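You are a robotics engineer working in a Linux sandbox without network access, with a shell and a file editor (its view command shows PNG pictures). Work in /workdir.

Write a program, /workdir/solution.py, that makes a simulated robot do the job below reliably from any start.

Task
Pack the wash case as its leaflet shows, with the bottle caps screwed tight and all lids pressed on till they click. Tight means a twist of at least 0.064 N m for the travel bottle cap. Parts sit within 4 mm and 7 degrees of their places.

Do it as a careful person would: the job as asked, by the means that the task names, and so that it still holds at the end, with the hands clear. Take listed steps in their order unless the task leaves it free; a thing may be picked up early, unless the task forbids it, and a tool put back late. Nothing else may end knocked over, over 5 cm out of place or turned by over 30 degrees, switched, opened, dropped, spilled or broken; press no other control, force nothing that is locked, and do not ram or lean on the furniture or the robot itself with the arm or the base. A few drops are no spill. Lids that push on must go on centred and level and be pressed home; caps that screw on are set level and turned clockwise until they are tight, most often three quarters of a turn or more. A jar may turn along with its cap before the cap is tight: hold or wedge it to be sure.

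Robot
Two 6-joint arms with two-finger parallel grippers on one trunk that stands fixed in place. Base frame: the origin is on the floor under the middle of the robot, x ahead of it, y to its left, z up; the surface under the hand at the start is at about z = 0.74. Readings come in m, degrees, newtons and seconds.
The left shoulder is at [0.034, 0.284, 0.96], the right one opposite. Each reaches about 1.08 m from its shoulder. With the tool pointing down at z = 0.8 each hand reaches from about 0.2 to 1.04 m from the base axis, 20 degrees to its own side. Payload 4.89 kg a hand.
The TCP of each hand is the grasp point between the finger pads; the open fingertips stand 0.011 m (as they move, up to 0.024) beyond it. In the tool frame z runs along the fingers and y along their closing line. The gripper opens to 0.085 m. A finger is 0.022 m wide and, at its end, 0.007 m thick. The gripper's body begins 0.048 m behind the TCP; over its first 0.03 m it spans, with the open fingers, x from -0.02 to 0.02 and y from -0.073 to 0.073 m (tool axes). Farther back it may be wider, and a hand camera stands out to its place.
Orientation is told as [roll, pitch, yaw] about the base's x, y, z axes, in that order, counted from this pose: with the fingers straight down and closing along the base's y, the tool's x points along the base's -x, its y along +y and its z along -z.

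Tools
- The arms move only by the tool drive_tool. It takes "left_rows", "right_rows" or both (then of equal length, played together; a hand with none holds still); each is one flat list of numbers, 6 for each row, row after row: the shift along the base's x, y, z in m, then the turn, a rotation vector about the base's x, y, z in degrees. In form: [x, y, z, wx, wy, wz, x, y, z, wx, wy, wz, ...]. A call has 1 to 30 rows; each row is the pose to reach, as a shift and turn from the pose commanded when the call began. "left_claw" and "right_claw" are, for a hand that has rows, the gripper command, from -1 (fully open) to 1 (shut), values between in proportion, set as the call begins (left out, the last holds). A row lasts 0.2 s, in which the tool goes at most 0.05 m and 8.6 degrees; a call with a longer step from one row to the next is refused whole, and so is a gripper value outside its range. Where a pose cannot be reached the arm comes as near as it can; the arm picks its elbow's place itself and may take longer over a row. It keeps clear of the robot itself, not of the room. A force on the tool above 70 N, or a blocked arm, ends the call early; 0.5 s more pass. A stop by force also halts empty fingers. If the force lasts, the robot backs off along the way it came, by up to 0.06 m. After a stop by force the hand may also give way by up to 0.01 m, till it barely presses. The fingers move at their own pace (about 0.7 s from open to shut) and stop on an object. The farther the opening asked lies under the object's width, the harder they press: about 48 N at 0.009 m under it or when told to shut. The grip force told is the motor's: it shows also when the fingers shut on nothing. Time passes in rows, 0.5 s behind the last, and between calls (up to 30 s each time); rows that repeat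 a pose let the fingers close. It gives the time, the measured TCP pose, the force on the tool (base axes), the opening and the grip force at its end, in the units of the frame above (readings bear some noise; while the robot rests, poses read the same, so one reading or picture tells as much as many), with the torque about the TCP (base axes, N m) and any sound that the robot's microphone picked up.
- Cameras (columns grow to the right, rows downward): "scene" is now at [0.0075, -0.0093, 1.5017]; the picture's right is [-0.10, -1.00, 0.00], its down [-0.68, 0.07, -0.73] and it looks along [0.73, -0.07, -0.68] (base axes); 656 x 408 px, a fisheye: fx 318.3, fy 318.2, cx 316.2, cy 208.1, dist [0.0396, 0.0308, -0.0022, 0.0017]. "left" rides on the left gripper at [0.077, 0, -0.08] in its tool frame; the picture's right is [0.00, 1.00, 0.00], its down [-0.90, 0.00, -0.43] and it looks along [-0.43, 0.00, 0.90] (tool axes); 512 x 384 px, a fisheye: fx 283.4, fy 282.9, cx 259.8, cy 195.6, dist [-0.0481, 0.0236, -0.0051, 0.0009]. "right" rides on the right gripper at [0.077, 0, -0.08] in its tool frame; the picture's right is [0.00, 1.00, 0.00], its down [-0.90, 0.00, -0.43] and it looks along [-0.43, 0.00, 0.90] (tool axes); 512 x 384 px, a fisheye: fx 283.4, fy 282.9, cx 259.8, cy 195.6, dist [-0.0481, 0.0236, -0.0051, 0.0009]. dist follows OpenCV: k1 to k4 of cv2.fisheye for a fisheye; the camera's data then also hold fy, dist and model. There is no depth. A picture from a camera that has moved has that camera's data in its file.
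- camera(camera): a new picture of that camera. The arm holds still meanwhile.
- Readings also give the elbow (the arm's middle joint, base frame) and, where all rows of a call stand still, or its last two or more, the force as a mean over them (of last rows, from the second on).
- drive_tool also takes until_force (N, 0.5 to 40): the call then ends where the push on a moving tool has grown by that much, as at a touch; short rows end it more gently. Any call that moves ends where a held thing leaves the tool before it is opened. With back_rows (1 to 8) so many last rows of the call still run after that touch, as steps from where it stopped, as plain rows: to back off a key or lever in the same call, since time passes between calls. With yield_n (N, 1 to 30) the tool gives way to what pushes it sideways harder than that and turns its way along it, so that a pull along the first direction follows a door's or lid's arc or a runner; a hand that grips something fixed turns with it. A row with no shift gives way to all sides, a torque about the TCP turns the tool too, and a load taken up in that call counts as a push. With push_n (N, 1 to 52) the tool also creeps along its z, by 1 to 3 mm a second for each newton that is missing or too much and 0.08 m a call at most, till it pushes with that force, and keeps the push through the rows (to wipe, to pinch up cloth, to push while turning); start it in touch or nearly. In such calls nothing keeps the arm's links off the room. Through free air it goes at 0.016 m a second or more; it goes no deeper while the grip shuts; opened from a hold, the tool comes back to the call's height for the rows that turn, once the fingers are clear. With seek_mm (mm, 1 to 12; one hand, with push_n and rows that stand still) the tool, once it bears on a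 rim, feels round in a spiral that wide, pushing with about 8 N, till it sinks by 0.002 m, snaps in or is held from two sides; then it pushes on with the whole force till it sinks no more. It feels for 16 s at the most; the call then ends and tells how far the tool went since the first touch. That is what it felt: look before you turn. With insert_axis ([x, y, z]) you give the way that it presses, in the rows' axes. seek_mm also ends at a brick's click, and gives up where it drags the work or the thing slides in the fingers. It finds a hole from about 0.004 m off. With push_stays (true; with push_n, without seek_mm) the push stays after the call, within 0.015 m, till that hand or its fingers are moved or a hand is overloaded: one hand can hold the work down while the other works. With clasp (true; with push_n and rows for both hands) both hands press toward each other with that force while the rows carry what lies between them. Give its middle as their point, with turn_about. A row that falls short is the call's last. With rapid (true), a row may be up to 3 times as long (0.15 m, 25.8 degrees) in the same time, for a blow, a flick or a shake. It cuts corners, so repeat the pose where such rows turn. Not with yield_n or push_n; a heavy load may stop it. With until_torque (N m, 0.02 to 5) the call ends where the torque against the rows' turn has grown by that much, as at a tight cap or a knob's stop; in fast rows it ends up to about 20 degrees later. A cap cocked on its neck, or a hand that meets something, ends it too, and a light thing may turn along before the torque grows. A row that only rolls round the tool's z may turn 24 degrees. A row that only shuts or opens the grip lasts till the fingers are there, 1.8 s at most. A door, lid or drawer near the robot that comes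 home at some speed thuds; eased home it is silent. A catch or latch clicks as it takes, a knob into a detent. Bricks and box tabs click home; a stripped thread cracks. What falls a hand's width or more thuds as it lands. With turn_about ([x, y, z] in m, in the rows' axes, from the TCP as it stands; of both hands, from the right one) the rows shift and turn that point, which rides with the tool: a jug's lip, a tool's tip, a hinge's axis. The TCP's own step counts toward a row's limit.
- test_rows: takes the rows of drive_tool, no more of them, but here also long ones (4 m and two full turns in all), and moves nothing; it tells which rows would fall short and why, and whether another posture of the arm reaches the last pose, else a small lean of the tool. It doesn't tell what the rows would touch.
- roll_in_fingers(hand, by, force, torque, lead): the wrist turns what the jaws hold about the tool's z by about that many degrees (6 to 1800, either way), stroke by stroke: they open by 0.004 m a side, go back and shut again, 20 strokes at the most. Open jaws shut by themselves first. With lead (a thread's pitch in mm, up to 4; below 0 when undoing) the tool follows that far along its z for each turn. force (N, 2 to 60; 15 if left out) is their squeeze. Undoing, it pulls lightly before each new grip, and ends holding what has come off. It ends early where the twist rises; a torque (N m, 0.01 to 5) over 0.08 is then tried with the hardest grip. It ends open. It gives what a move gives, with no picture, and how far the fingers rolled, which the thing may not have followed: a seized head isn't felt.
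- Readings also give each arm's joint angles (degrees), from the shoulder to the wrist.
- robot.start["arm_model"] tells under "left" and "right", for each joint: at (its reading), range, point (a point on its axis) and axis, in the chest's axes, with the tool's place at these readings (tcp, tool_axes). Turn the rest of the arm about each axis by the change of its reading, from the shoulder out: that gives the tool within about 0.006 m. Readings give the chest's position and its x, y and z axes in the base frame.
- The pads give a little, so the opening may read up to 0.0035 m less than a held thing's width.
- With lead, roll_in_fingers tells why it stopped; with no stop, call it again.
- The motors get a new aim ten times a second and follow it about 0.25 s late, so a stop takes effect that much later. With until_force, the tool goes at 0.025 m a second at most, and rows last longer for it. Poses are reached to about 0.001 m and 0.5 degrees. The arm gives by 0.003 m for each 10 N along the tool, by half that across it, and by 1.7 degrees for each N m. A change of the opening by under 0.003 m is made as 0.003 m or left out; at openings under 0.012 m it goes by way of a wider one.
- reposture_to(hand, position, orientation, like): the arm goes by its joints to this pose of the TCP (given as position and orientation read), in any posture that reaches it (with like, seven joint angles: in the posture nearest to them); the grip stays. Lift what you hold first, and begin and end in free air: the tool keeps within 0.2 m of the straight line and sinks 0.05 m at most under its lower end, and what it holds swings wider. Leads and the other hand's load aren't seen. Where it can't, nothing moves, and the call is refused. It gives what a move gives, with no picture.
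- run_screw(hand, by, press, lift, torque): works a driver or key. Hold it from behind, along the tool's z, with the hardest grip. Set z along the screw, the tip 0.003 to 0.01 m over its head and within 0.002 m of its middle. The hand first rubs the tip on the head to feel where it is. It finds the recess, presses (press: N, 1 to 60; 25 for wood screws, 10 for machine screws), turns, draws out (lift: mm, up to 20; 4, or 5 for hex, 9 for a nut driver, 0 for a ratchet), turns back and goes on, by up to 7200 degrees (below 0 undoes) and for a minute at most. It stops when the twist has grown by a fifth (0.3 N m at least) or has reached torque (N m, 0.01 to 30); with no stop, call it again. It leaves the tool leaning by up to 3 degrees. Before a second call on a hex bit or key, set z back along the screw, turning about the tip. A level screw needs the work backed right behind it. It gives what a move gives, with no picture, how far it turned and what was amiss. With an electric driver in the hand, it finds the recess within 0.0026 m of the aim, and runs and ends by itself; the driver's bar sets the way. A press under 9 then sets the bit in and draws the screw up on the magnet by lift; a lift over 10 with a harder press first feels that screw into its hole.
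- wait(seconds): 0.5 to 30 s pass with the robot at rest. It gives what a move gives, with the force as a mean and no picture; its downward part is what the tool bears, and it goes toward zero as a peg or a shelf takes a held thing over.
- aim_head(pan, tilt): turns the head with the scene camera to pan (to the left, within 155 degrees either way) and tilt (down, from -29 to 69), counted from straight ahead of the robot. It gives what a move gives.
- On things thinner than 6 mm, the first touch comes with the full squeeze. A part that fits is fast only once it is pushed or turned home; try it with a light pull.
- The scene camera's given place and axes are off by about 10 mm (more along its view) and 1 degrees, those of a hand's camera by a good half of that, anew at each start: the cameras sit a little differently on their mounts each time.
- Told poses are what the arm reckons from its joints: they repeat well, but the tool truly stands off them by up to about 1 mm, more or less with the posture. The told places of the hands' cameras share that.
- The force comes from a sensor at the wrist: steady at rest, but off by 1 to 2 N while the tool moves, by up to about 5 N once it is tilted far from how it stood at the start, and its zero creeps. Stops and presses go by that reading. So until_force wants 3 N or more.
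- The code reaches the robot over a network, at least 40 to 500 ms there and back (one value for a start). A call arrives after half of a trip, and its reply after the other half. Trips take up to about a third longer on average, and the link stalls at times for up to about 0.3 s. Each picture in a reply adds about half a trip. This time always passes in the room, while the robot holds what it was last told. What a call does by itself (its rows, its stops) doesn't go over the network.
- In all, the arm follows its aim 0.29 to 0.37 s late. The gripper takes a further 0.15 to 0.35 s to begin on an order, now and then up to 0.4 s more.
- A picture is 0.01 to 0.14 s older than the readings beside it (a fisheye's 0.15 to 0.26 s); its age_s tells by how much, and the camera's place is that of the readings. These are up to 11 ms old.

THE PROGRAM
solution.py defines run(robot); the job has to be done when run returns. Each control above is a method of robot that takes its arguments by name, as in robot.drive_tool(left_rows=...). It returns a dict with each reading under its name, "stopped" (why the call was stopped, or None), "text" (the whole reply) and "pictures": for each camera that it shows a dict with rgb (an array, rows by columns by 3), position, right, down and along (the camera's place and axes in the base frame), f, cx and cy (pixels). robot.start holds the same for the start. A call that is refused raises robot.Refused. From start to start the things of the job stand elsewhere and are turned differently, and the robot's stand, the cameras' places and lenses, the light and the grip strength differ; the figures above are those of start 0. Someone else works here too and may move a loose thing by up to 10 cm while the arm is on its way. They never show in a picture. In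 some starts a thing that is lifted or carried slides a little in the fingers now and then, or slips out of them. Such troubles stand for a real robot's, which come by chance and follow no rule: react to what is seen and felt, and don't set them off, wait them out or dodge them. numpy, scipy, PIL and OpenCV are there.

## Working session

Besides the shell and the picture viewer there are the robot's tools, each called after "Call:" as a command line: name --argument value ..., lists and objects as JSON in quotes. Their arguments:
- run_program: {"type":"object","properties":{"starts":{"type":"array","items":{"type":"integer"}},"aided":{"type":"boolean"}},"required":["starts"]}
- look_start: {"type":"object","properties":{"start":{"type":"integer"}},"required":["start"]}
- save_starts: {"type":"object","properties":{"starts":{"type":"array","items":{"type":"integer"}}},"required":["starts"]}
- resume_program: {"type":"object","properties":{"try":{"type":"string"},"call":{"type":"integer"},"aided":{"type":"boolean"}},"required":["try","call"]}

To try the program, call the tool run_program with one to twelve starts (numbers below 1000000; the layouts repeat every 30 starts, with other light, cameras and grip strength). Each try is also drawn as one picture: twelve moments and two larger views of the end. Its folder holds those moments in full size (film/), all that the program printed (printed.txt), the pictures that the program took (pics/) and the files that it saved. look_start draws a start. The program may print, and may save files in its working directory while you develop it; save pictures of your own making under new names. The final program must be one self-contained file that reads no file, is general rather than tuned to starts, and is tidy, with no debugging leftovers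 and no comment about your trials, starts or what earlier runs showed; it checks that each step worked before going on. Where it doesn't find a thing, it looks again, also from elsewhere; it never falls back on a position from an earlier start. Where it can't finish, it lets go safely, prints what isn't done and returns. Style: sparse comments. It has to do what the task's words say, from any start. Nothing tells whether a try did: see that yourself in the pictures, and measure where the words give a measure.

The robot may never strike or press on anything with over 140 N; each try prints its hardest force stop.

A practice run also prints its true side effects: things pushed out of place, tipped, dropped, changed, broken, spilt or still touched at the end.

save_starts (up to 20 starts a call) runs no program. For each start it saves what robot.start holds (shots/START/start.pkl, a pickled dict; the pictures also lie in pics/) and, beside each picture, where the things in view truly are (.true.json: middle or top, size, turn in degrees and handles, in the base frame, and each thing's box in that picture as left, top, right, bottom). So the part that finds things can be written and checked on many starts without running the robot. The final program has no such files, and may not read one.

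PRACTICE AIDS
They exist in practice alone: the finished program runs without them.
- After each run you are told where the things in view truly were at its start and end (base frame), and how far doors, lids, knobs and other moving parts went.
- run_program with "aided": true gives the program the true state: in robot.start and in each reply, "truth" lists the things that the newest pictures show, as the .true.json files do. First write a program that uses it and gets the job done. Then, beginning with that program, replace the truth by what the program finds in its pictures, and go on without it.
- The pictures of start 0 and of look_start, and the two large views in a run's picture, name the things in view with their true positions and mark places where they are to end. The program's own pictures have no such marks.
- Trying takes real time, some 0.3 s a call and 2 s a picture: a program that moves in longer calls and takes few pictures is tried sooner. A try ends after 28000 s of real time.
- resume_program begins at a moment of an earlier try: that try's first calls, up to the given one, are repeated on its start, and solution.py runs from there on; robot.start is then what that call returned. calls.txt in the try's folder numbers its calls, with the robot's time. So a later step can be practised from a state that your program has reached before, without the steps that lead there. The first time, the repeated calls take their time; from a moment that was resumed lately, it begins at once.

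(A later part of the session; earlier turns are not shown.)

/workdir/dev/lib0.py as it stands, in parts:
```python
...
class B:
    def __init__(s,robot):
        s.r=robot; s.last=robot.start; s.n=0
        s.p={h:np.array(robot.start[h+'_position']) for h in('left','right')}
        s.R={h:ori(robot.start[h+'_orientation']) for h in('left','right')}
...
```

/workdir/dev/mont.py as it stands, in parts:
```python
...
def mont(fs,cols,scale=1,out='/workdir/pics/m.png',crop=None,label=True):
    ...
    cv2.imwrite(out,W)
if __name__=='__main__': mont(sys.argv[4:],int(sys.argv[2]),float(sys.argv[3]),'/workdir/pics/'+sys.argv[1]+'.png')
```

View /workdir/pics/m.png

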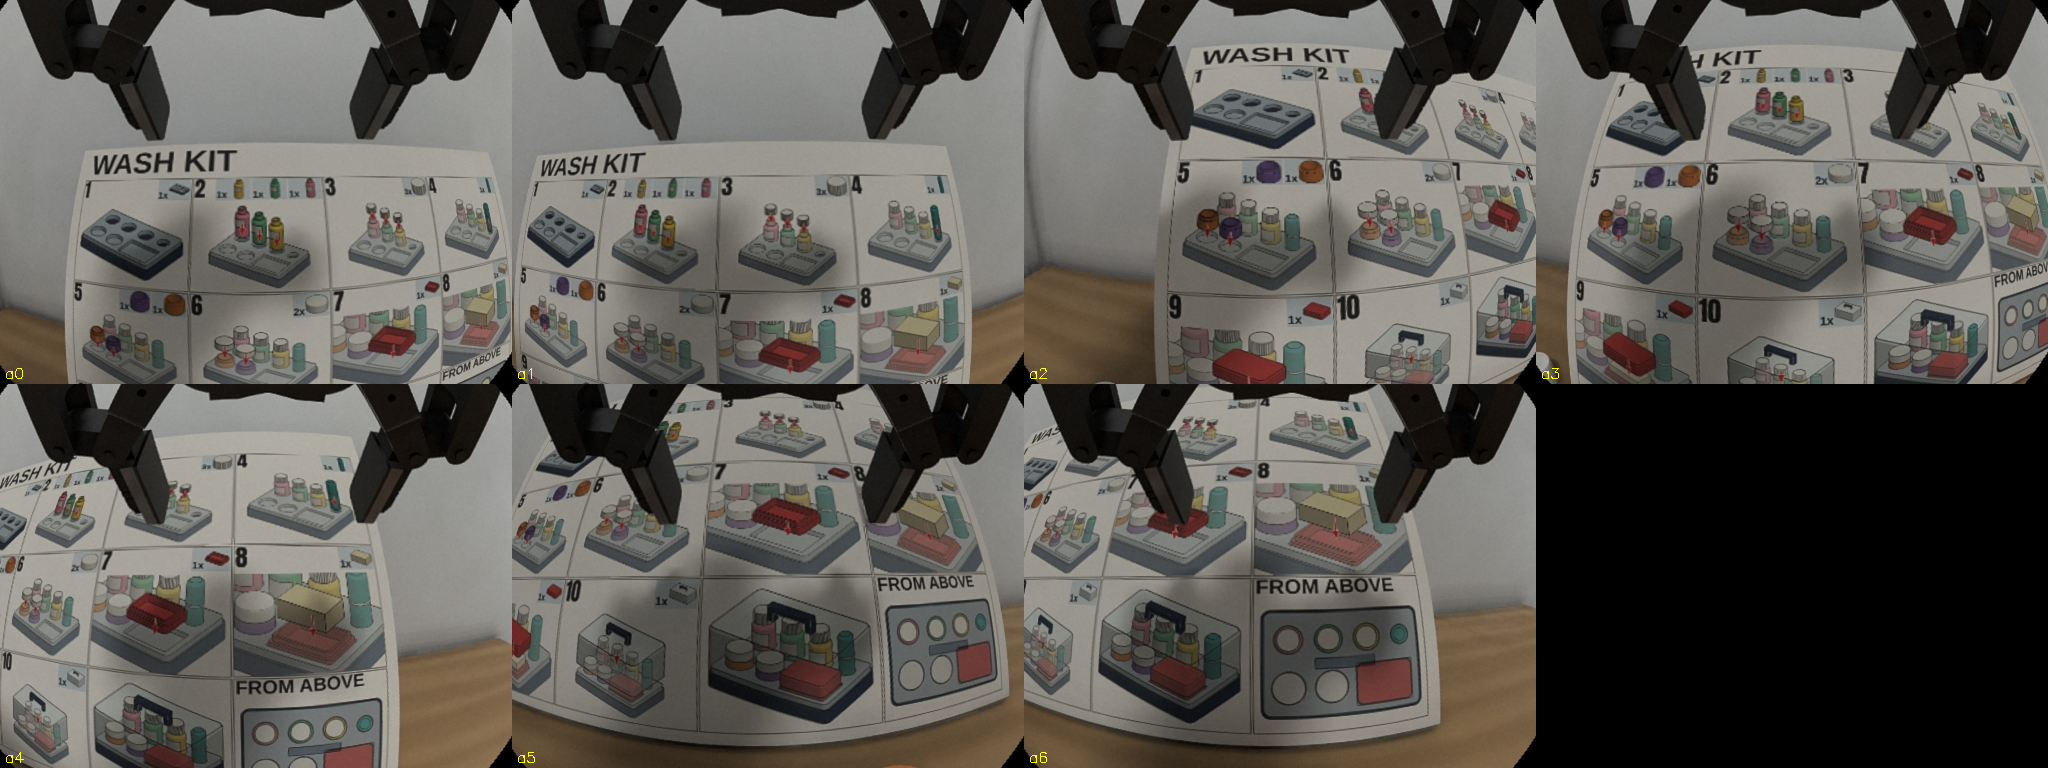

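View /workdir/pics/m1.png

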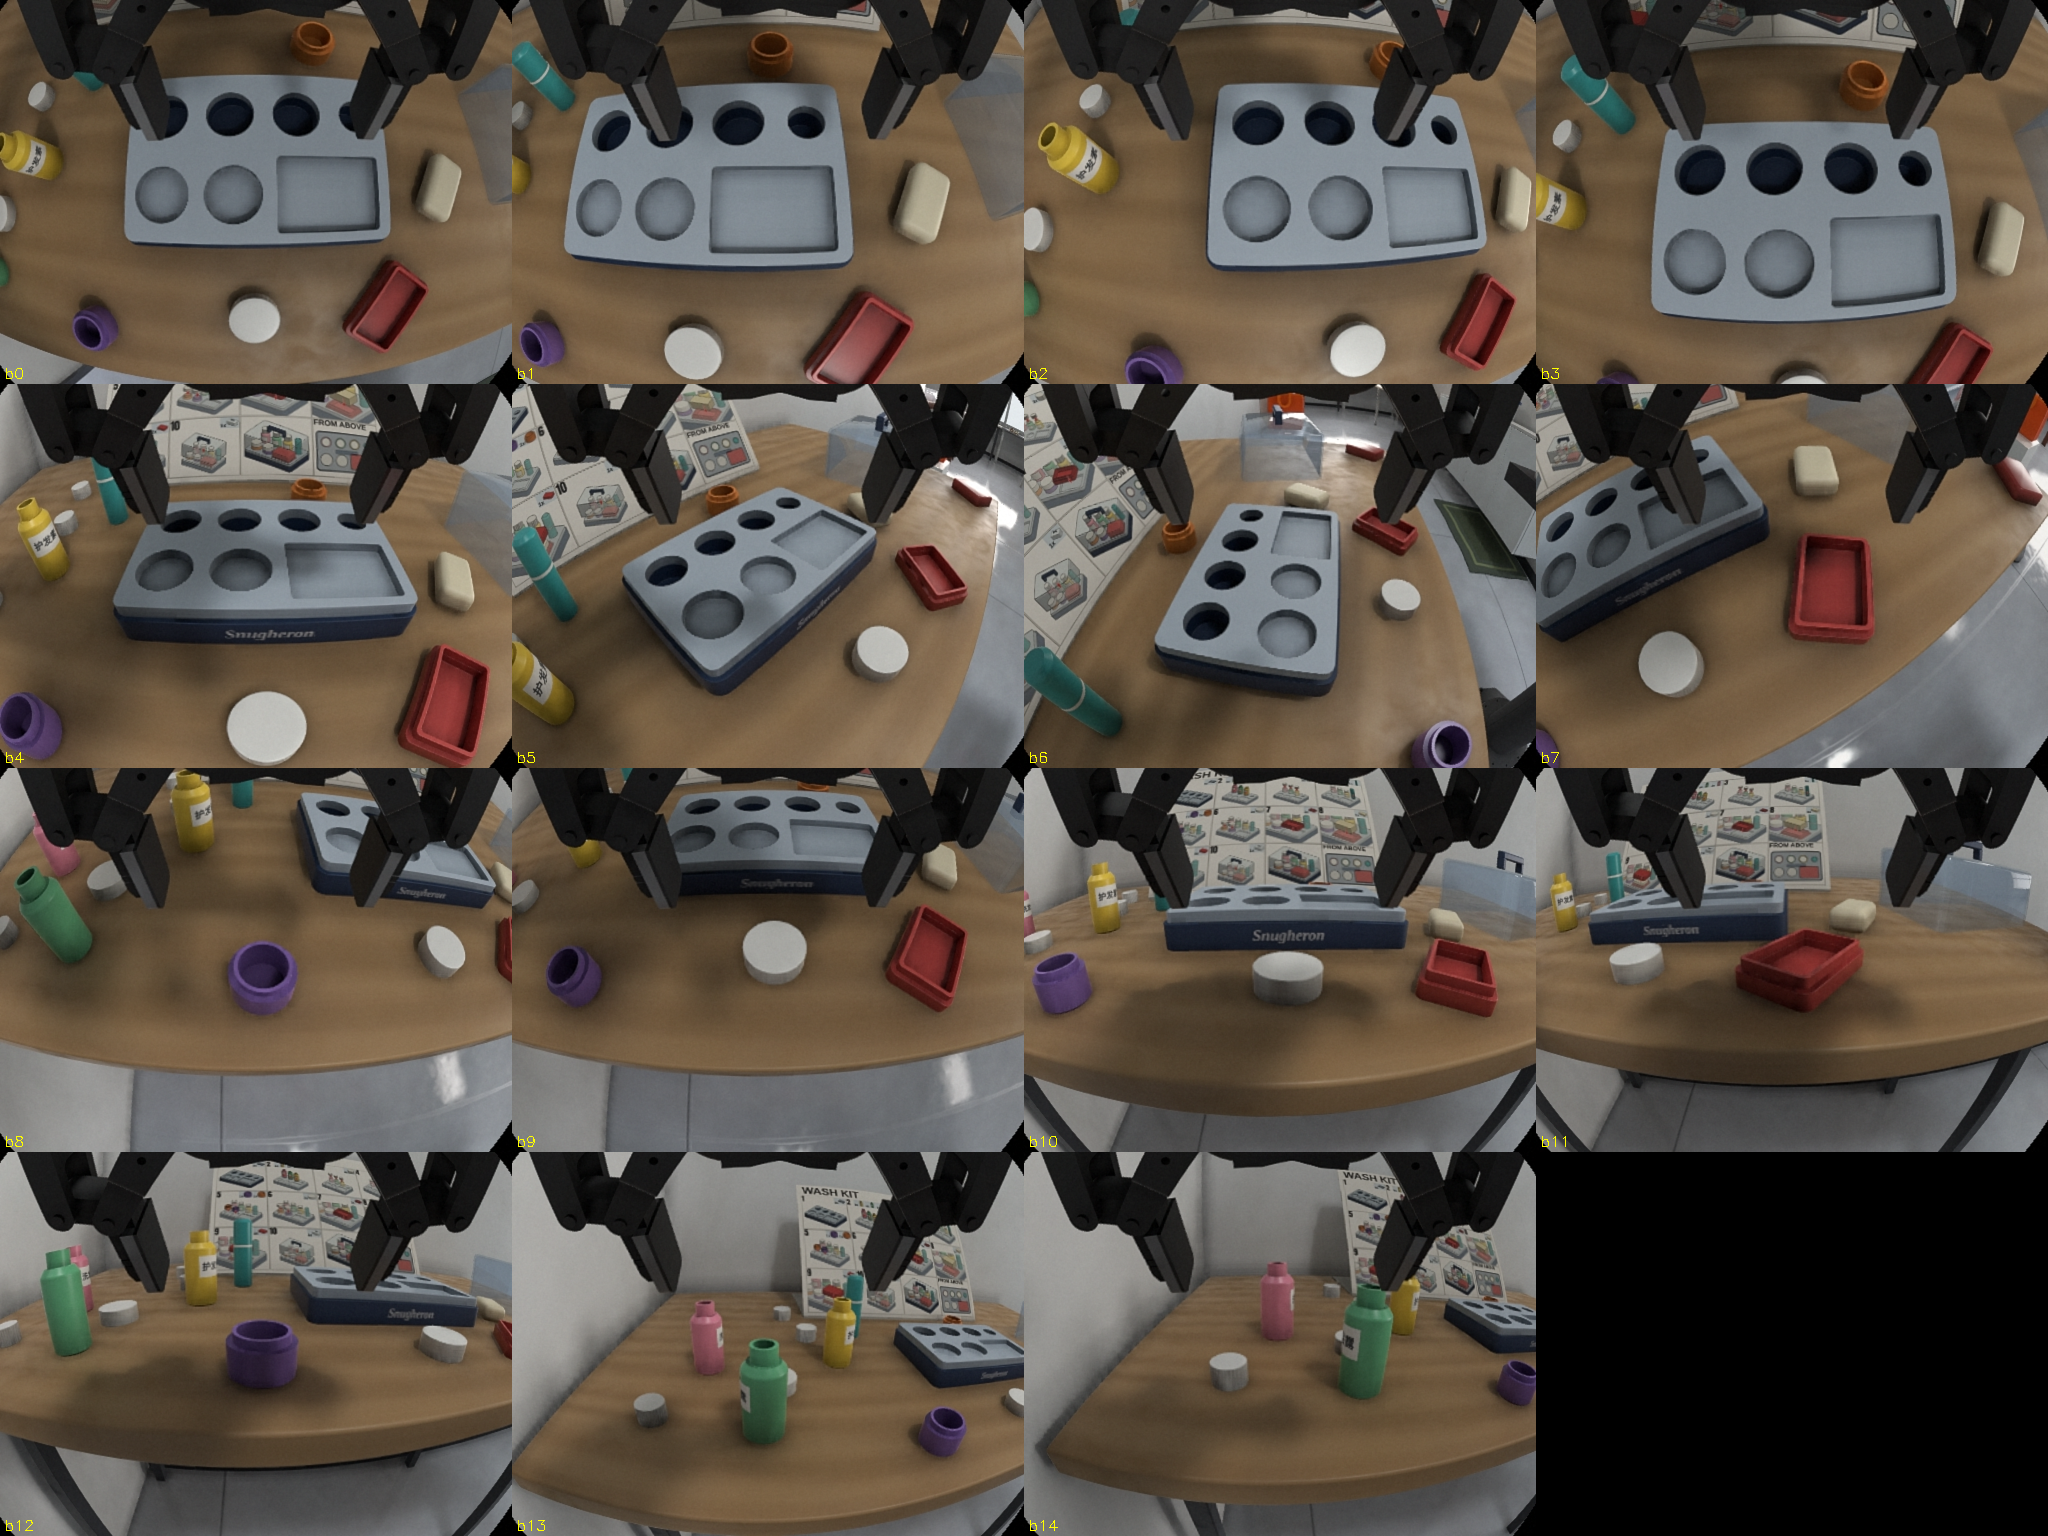

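View /workdir/pics/m2.png

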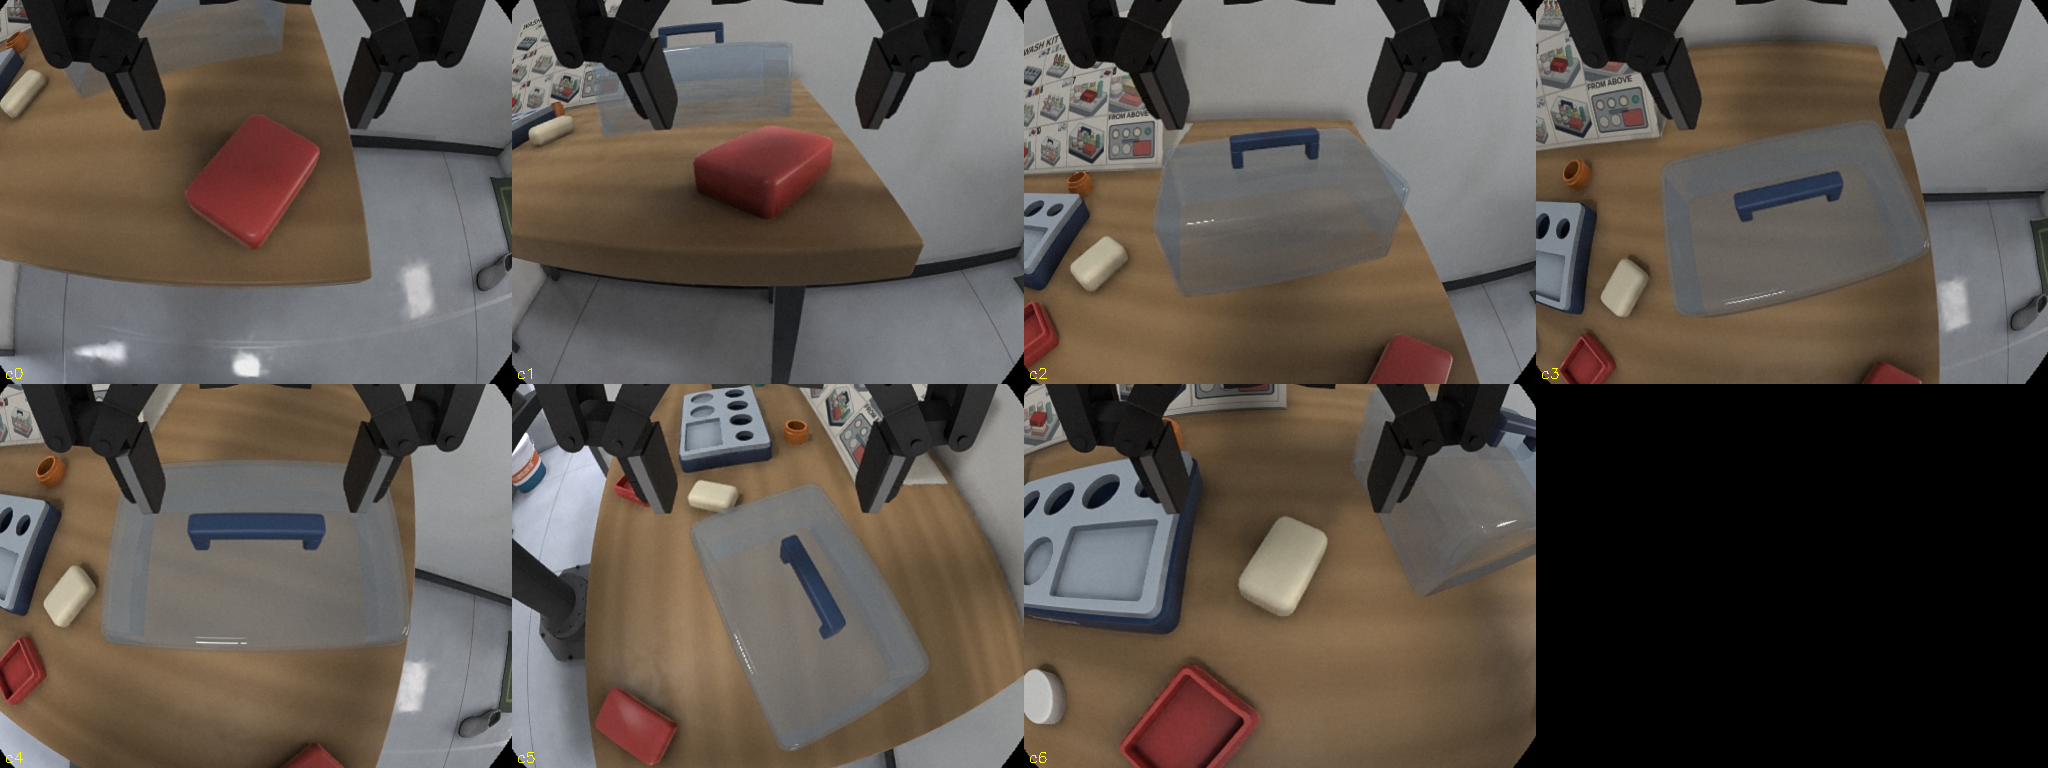

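```bash
cd /workdir; cat > dev/cam.py <<'E'
import numpy as np,cv2,pickle,json
def project(c,P):
    d=np.asarray(P,float)-c['position']
    x,y,z=d@c['right'],d@c['down'],d@c['along']
    r=np.hypot(x,y)+1e-12;t=np.arctan2(r,z);k=c['dist'];t2=t*t
    td=t*(1+t2*(k[0]+t2*(k[1]+t2*(k[2]+t2*k[3]))))
    return np.stack([c['cx']+c['f']*td*x/r,c['cy']+c['fy']*td*y/r],-1)
def ray(c,uv):
    uv=np.asarray(uv,float);x=(uv[...,0]-c['cx'])/c['f'];y=(uv[...,1]-c['cy'])/c['fy']
    td=np.hypot(x,y)+1e-12;t=td.copy();k=c['dist']
    for _ in range(8):
        t2=t*t;t=t-(t*(1+t2*(k[0]+t2*(k[1]+t2*(k[2]+t2*k[3]))))-td)/(1+t2*(3*k[0]+t2*(5*k[1]+t2*(7*k[2]+t2*9*k[3]))))
    s=np.sin(t)/td
    return (s*x)[...,None]*c['right']+(s*y)[...,None]*c['down']+np.cos(t)[...,None]*c['along']
def onz(c,uv,z):
    d=ray(c,uv);return c['position']+d*((z-c['position'][2])/d[...,2])[...,None]
def top(c,z,x0,x1,y0,y1,res):
    X,Y=np.meshgrid(np.arange(x1,x0,-res),np.arange(y1,y0,-res),indexing='ij')
    uv=project(c,np.stack([X,Y,X*0+z],-1)).astype(np.float32)
    return cv2.remap(c['rgb'],uv[...,0],uv[...,1],cv2.INTER_CUBIC)
def grid(im,x1,y1,res,step=.1):
    im=im.copy()
    for x in np.arange(np.floor(x1/step)*step,x1-im.shape[0]*res,-step):
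        r=int(round((x1-x)/res));cv2.line(im,(0,r),(im.shape[1],r),(255,255,0),1);cv2.putText(im,f'{x:.2f}',(0,r),0,.4,(255,0,0))
    for y in np.arange(np.floor(y1/step)*step,y1-im.shape[1]*res,-step):
        r=int(round((y1-y)/res));cv2.line(im,(r,0),(r,im.shape[0]),(255,255,0),1);cv2.putText(im,f'{y:.2f}',(r,10),0,.4,(255,0,0))
    return im
E
cat > dev/t1.py <<'E'
from cam import *;from mont import mont
o=[]
for s in (0,2,15,24):
    d=pickle.load(open(f'../shots/{s}/start.pkl','rb'));c=d['pictures']['scene']
    o.append(grid(top(c,.74,.2,1.4,-.9,.9,.002),1.4,.9,.002)[...,::-1])
    o.append(grid(top(c,0,.2,1.4,-.9,.9,.002),1.4,.9,.002)[...,::-1])
mont([o[0],o[1],o[2],o[3],o[4],o[5]],2)
r=pickle.load(open('../runs/005_start0/b14.pkl','rb'));print(r['left_joint angles'],r['left_elbow'])
E
cd dev; python3 t1.py
```

```text
Traceback (most recent call last):
  File "/workdir/dev/t1.py", line 8, in <module>
    r=pickle.load(open('../runs/005_start0/b14.pkl','rb'));print(r['left_joint angles'],r['left_elbow'])
                                                                 ~^^^^^^^^^^^^^^^^^^^^^
KeyError: 'left_joint angles'
```

View /workdir/pics/m.png

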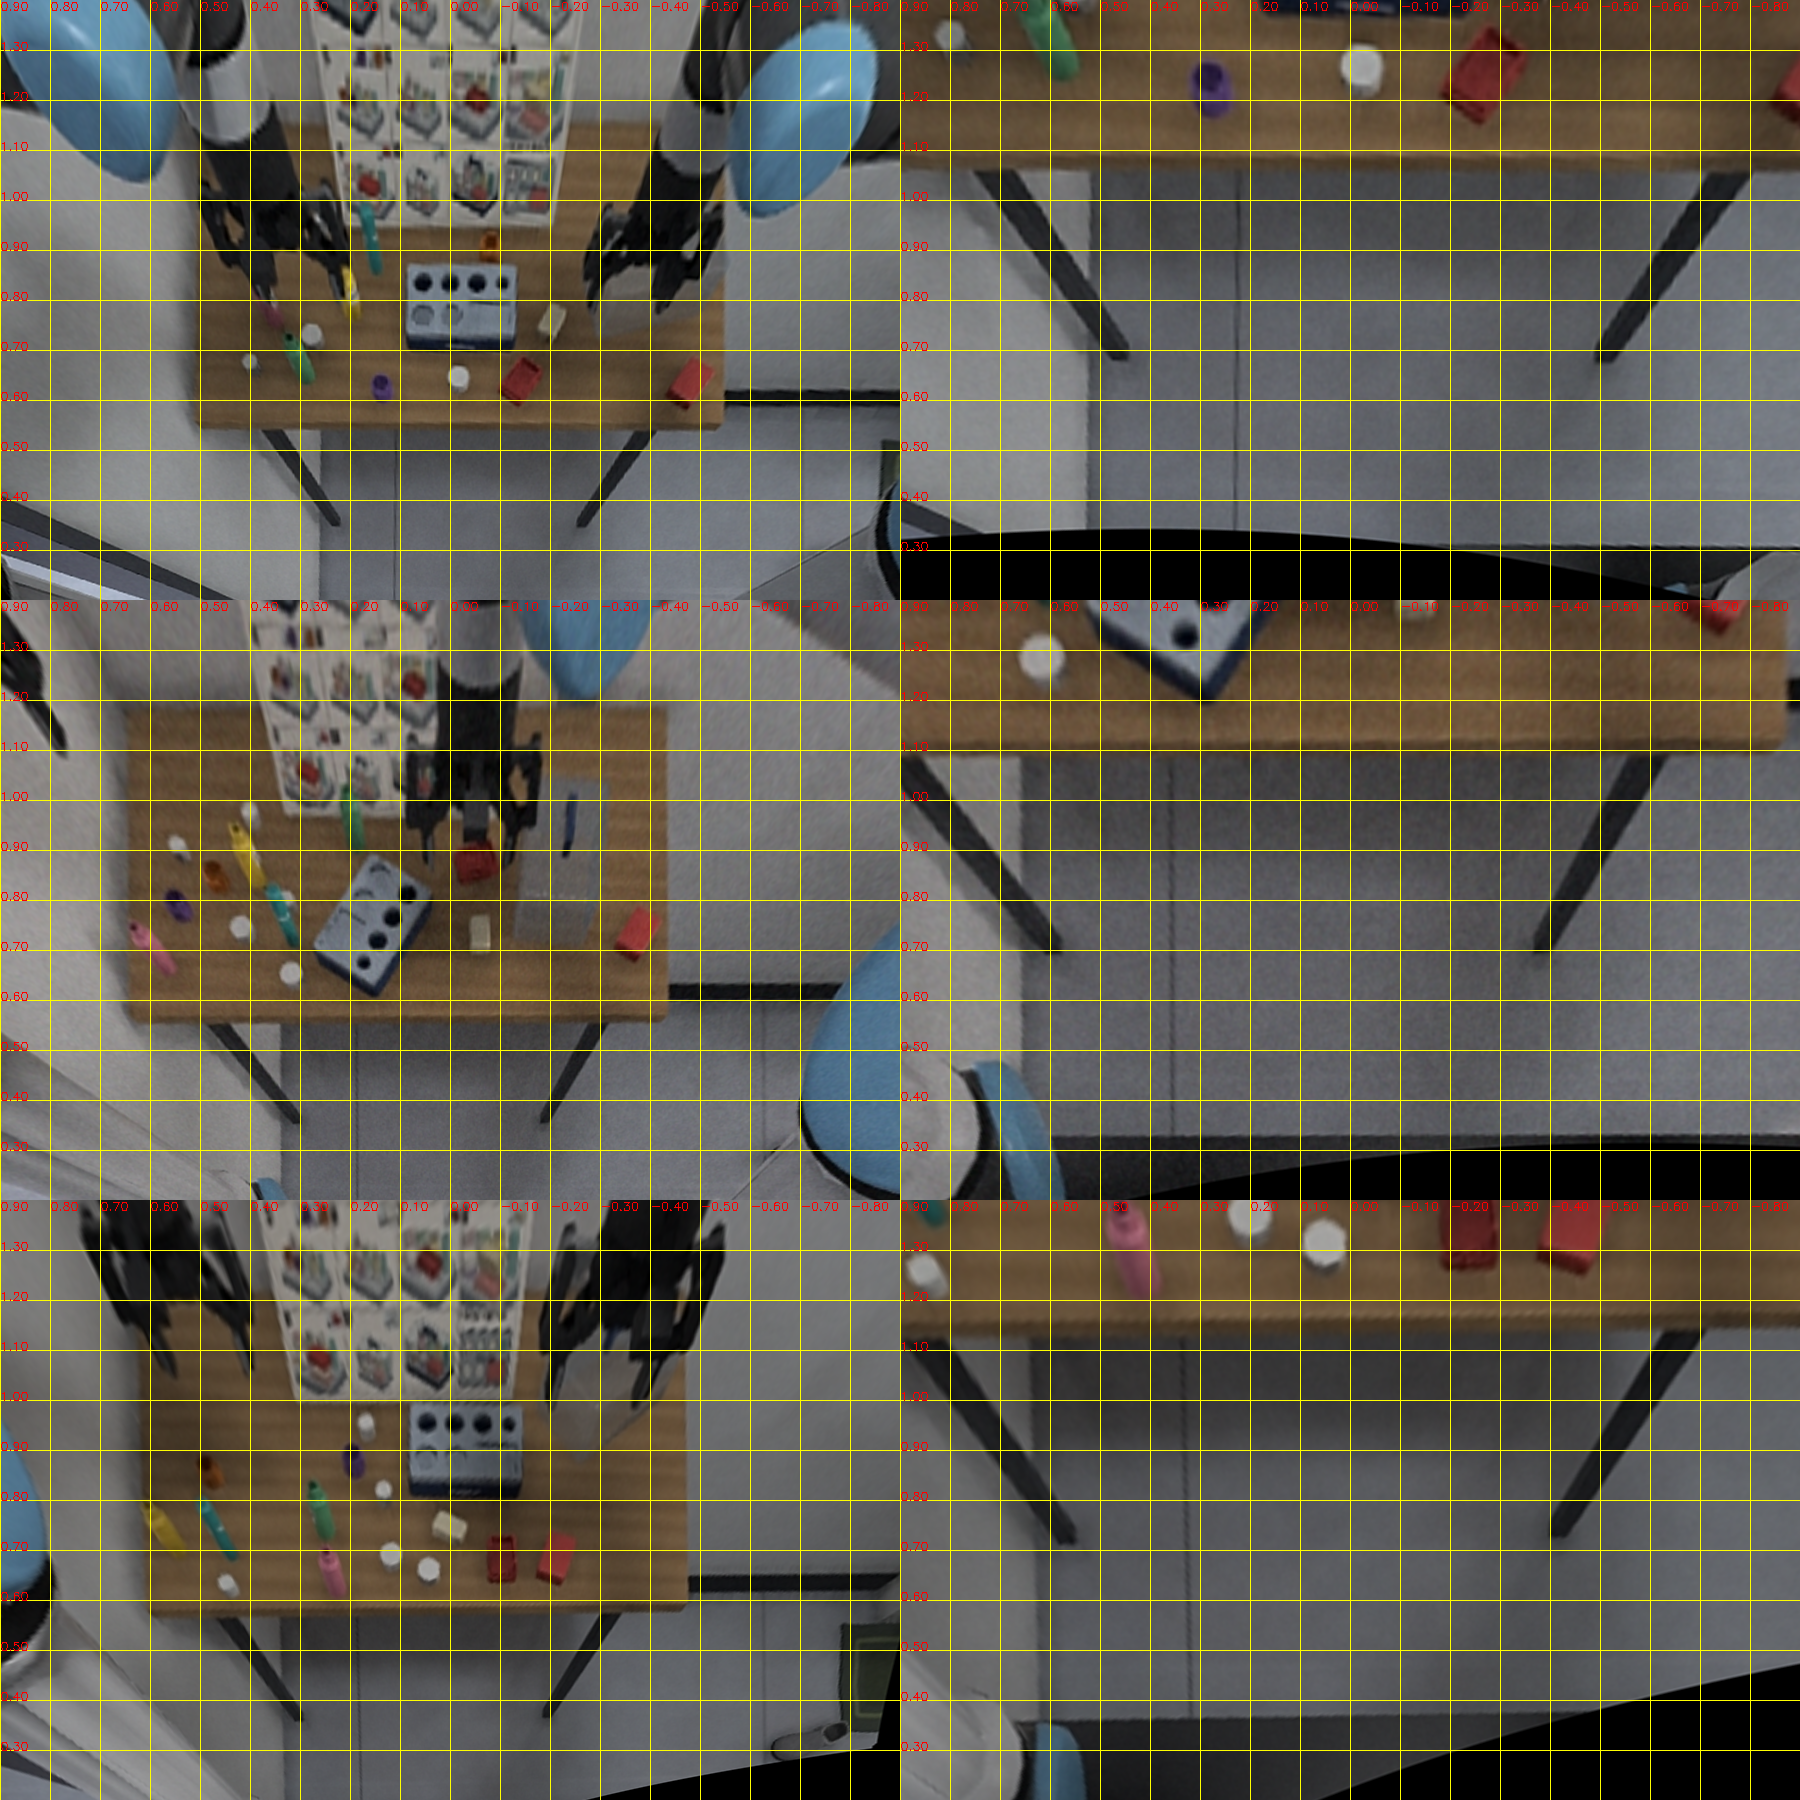

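```bash
cd /workdir/dev; cat > t1.py <<'E'
from cam import *;from mont import mont
o=[]
r=pickle.load(open('../runs/005_start0/b14.pkl','rb'));print(r['text'])
for s in (0,1,2,3):
    d=pickle.load(open(f'../runs/005_start0/b{s}.pkl','rb'));c=d['pictures']['left']
    o.append(grid(top(c,.774,.70,.87,-.13,.12,.00025),.87,.12,.00025,.01)[...,::-1])
mont(o,2)
E
python3 t1.py
```

```text
taken
```

View /workdir/pics/m.png

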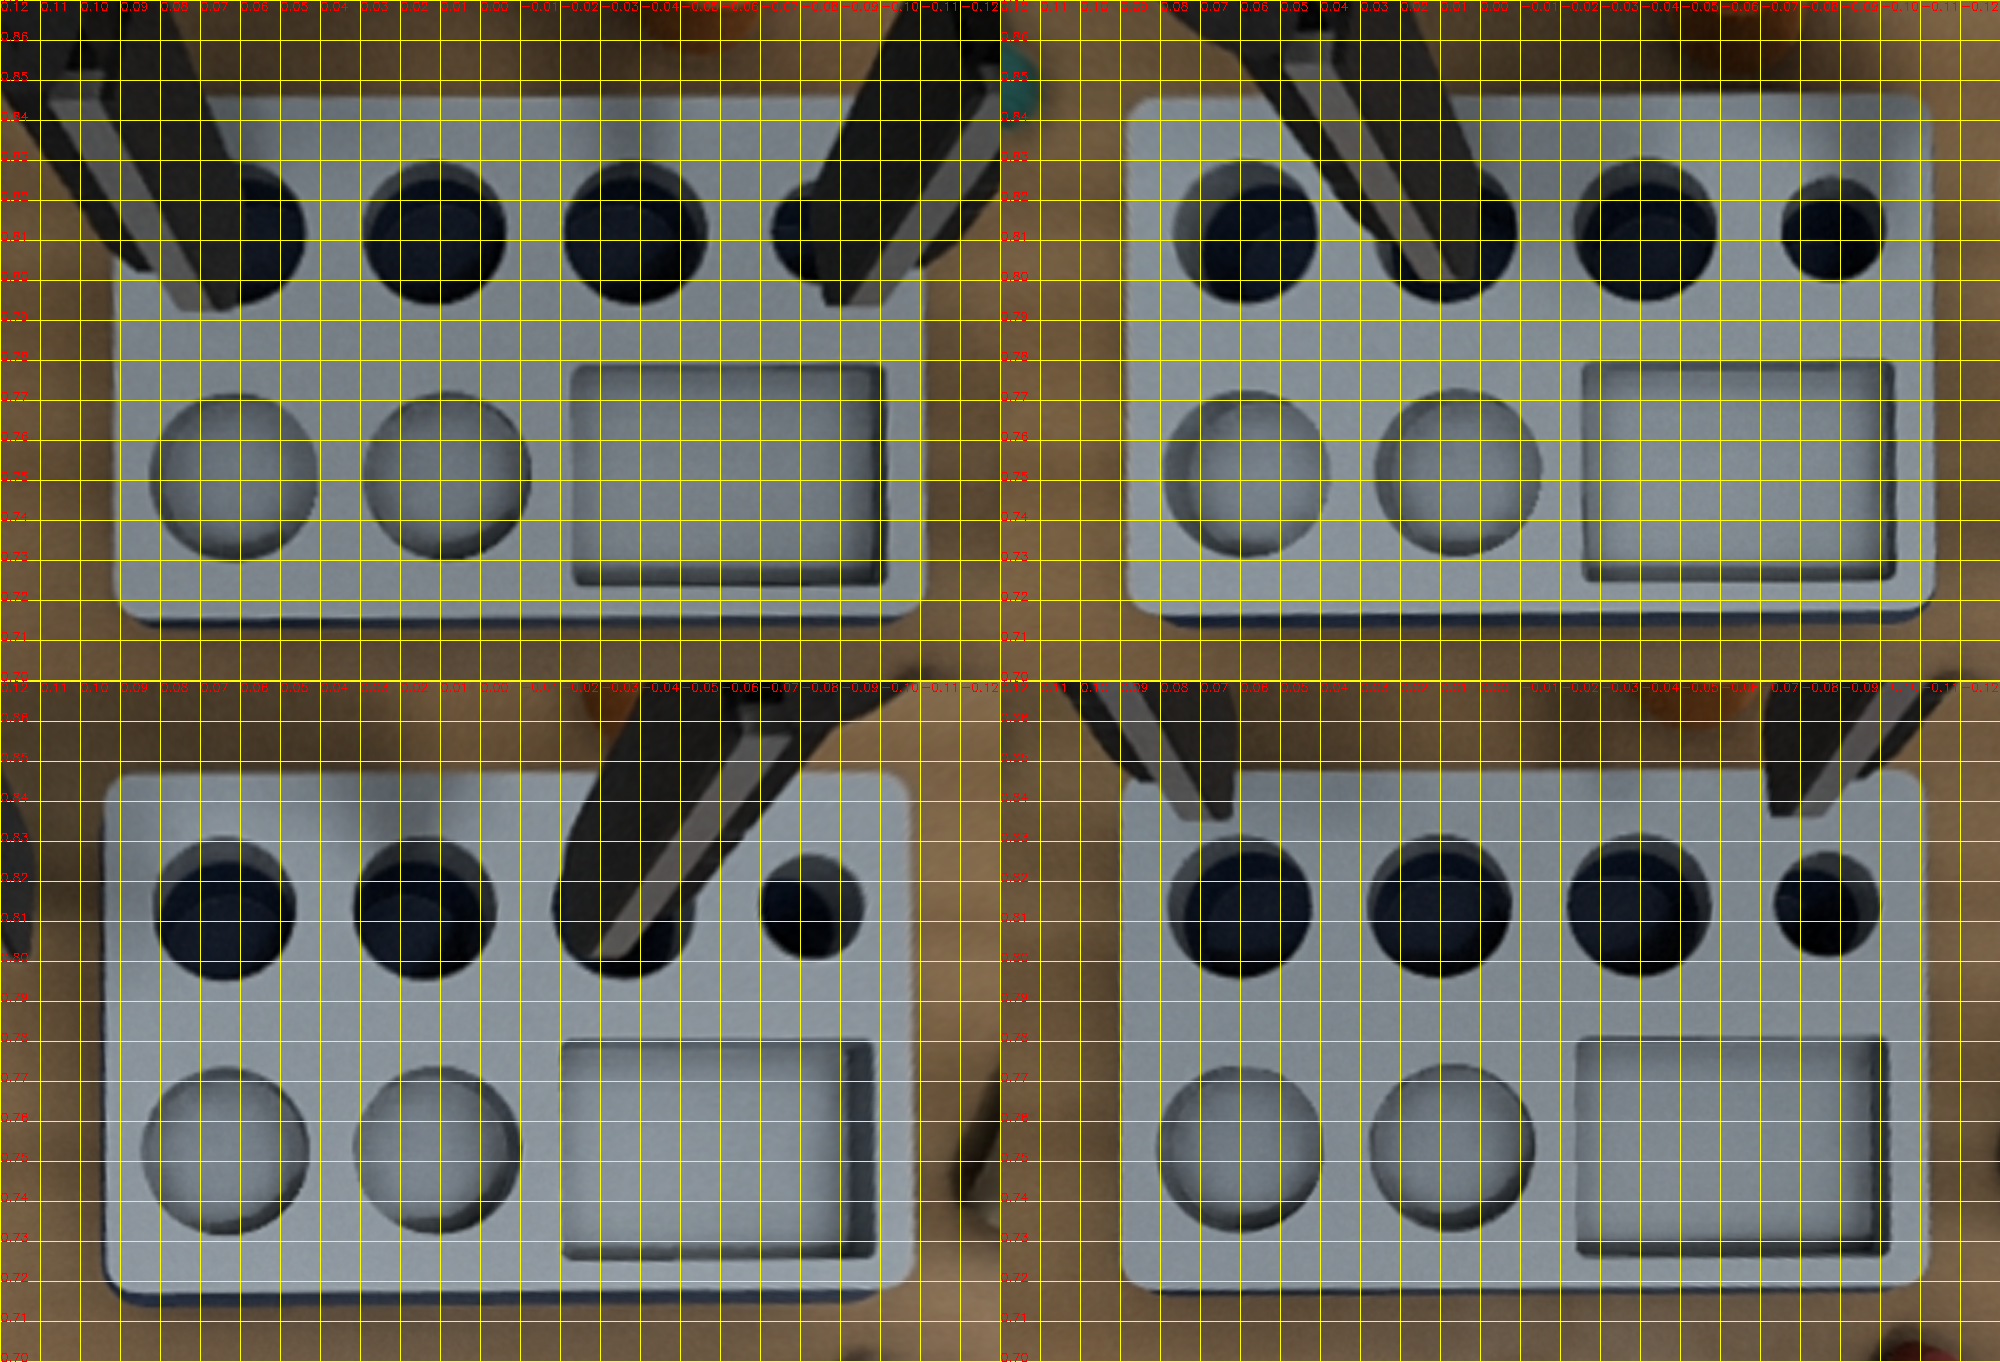

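```bash
cd /workdir/dev; cat > ba.py <<'E'
from cam import *;from mont import mont
from scipy.spatial.transform import Rotation as Rot
from scipy.optimize import least_squares
from scipy.ndimage import map_coordinates
np.set_printoptions(precision=4,suppress=True,linewidth=200)
def corr(c,k):
    A=np.c_[c['right'],c['down'],c['along']];U,_,V=np.linalg.svd(A);A=U@V
    B=A@Rot.from_rotvec(k[3:]).as_matrix()
    return dict(c,position=c['position']+A@k[:3],right=B[:,0],down=B[:,1],along=B[:,2])
def circ(x,y,r,n=40):
    a=np.arange(n)*2*np.pi/n;N=np.c_[np.cos(a),np.sin(a)];return N*r+[x,y],N
def rect(x,y,a,b,m=.011,n=20):
    P=[];N=[];t=np.linspace(-1,1,n)
    for s in(1,-1):
        P+=[np.c_[t*0+x+s*a,y+t*(b-m)],np.c_[x+t*(a-m),t*0+y+s*b]];N+=[np.tile([s,0],(n,1)),np.tile([0,s],(n,1))]
    return np.vstack(P),np.vstack(N)
def model(g):
    F=[circ(g[0],g[3],g[4]),circ(g[1],g[3],g[4]),circ(g[2],g[3],g[4]),circ(g[5],g[6],g[7]),circ(g[8],g[10],g[11]),circ(g[9],g[10],g[11]),rect(*g[12:16],.005)]
    P,N=rect(0,0,g[16],g[17],n=40);F.append((P,-N))
    return np.vstack([f[0] for f in F]),np.vstack([f[1] for f in F])
def world(P,q):
    c,s=np.cos(q[2]),np.sin(q[2]);return np.c_[q[0]+c*P[:,0]-s*P[:,1],q[1]+s*P[:,0]+c*P[:,1],P[:,0]*0+q[3]]
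def edges(c,W,W2,L):
    u=project(c,W);n=project(c,W2)-u
    return u,n
def meas(c,P,N,q,L):
    u=project(c,world(P,q));T=np.c_[-N[:,1],N[:,0]]
    t=project(c,world(P+T*1e-4,q))-u;n=np.c_[t[:,1],-t[:,0]];n/=np.linalg.norm(n,axis=1)[:,None]
    n*=np.sign(((project(c,world(P+N*1e-4,q))-u)*n).sum(1))[:,None]
    s=np.arange(-L-2,L+2.01,.25);S=u[:,None]+n[:,None]*s[None,:,None]
    f=c['f32']
    prof=cv2.remap(f,S[...,0].astype('f4'),S[...,1].astype('f4'),cv2.INTER_CUBIC)
    ref=prof[:,-1]
    b=prof[...,2]
    g=b[:,4:]-b[:,:-4];sg=s[2:-2]
    pk=(g[:,1:-1]>g[:,2:])&(g[:,1:-1]>=g[:,:-2])&(g[:,1:-1]>6)
    i=pk.shape[1]-1-np.argmax(pk[:,::-1],1)+1;ok=pk.any(1)&(ref[:,2]>ref[:,0]+8)&(ref[:,2]>70)
    k=np.arange(len(u));i=np.clip(i,1,g.shape[1]-2)
    off=(g[k,i-1]-g[k,i+1])/(2*(g[k,i-1]-2*g[k,i]+g[k,i+1])-1e-6)
    ok&=(prof[k,np.maximum(i-6,0)].max(1)>35)|(prof[k,np.maximum(i-6,0),2]>prof[k,np.maximum(i-6,0),0]+5)
    return u+n*(sg[i]+np.clip(off,-1,1)*.25)[:,None],n,ok
if __name__=='__main__':
  C=[pickle.load(open(f'../runs/005_start0/b{s}.pkl','rb'))['pictures']['left'] for s in range(7)]
  C+=[pickle.load(open(f'../runs/004_start0/b{s}.pkl','rb'))['pictures']['left'] for s in range(2)]
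  for c in C:c['f32']=cv2.GaussianBlur(c['rgb'].astype('f4'),(0,0),.5)
  g=np.array([-.0725,-.022,.028,.031,.018,.075,.031,.013,-.072,-.019,-.030,.021,.052,-.030,.039,.0275,.101,.065])
  x=np.r_[np.zeros(6),.782,-.010,-np.pi/2+.005,.774,g]
  for L,use in [(6,[0,1,2,3]),(4,[0,1,2,3]),(6,[0,1,2,3,4,7,8]),(4,[0,1,2,3,4,7,8]),(6,range(9)),(4,range(9)),(3,range(9)),(2,range(9)),(1.5,range(9)),(1.5,range(9))]:
    P,N=model(x[10:]);M={i:meas(corr(C[i],x[:6]),P,N,x[6:10],L) for i in use}
    def res(x):
        W=world(model(x[10:])[0],x[6:10])
        return np.concatenate([((project(corr(C[i],x[:6]),W)-m)*n).sum(1)[ok] for i,(m,n,ok) in M.items()]+[x[:3]/.01,x[3:6]/.02,[(x[9]-.774)/.002]])
    r=least_squares(res,x,loss='cauchy',f_scale=L/5,x_scale=.001);x=r.x
    print(L,len(r.fun),np.median(abs(r.fun)),x[:10])
  print(x[10:]*1000,np.degrees(x[8]))
  o=[]
  for i,(m,n,ok) in M.items():
    im=cv2.resize(C[i]['rgb'][...,::-1],None,fx=2,fy=2);u=project(corr(C[i],x[:6]),world(model(x[10:])[0],x[6:10]))
    for a,k in zip(u,ok):cv2.circle(im,tuple(np.int32(a*2+1)),1,(0,255,0) if k else (0,0,255),-1)
    o.append(im[150:750,100:950]); print(i,ok.sum(),np.median(abs(((u-m)*n).sum(1)[ok])))
  mont(o,3,.75)
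  np.save('k0left.npy',x)
E
python3 ba.py
```

```text
6 1707 0.33299281830014954 [-0.0023 -0.0009 -0.0113 -0.0048 -0.0042  0.0108  0.7817 -0.0137 -1.5771  0.7771]
4 1742 0.28179417652803196 [-0.0017 -0.0008 -0.0117 -0.0044 -0.0041  0.0099  0.7816 -0.0129 -1.5762  0.7773]
6 2877 0.2643789630181717 [-0.2268  0.0002 -0.0071 -0.0126 -0.0058  0.0138  0.7843 -0.2385 -1.5809  0.7742]
4 3012 0.2436326064896708 [-0.2371  0.0003 -0.0072 -0.0129 -0.0063  0.0136  0.7844 -0.249  -1.5808  0.7744]
6 2939 0.24885586388060857 [-0.2423  0.0004 -0.0072 -0.0125 -0.0059  0.0138  0.7844 -0.254  -1.581   0.7744]
4 3015 0.24232728175091078 [-0.2419  0.0003 -0.0072 -0.0129 -0.0064  0.0136  0.7844 -0.2538 -1.5809  0.7744]
3 3015 0.23877438060402753 [-0.2424  0.0003 -0.0072 -0.0131 -0.0064  0.0135  0.7844 -0.2543 -1.5808  0.7744]
2 3016 0.23922947645793674 [-0.2305  0.0002 -0.0071 -0.0134 -0.0066  0.0136  0.7844 -0.2425 -1.5809  0.7744]
1.5 3012 0.23344787349626664 [-0.2288  0.0002 -0.0071 -0.0134 -0.0069  0.0137  0.7844 -0.2409 -1.5811  0.7744]
1.5 3021 0.23395790211516798 [-0.2289  0.0002 -0.0071 -0.0135 -0.0069  0.0138  0.7844 -0.241  -1.5811  0.7744]
[-74.2073 -22.096   30.0697  32.3011  18.7315  79.2759  32.4085  13.7255 -74.0802 -19.0301 -31.1147  21.8482  54.0725 -31.1033  40.949   28.9886 105.1449  67.794 ] -90.5924376988046
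0 397 0.17468685527888764
1 452 0.34131518924352056
2 445 0.3877352101643957
3 446 0.6264233015889072
4 434 0.17432047689432967
5 4 2.5101416191829564
6 1 0.020946338833197166
7 480 0.15839901969316567
8 355 0.14456634753356962
```

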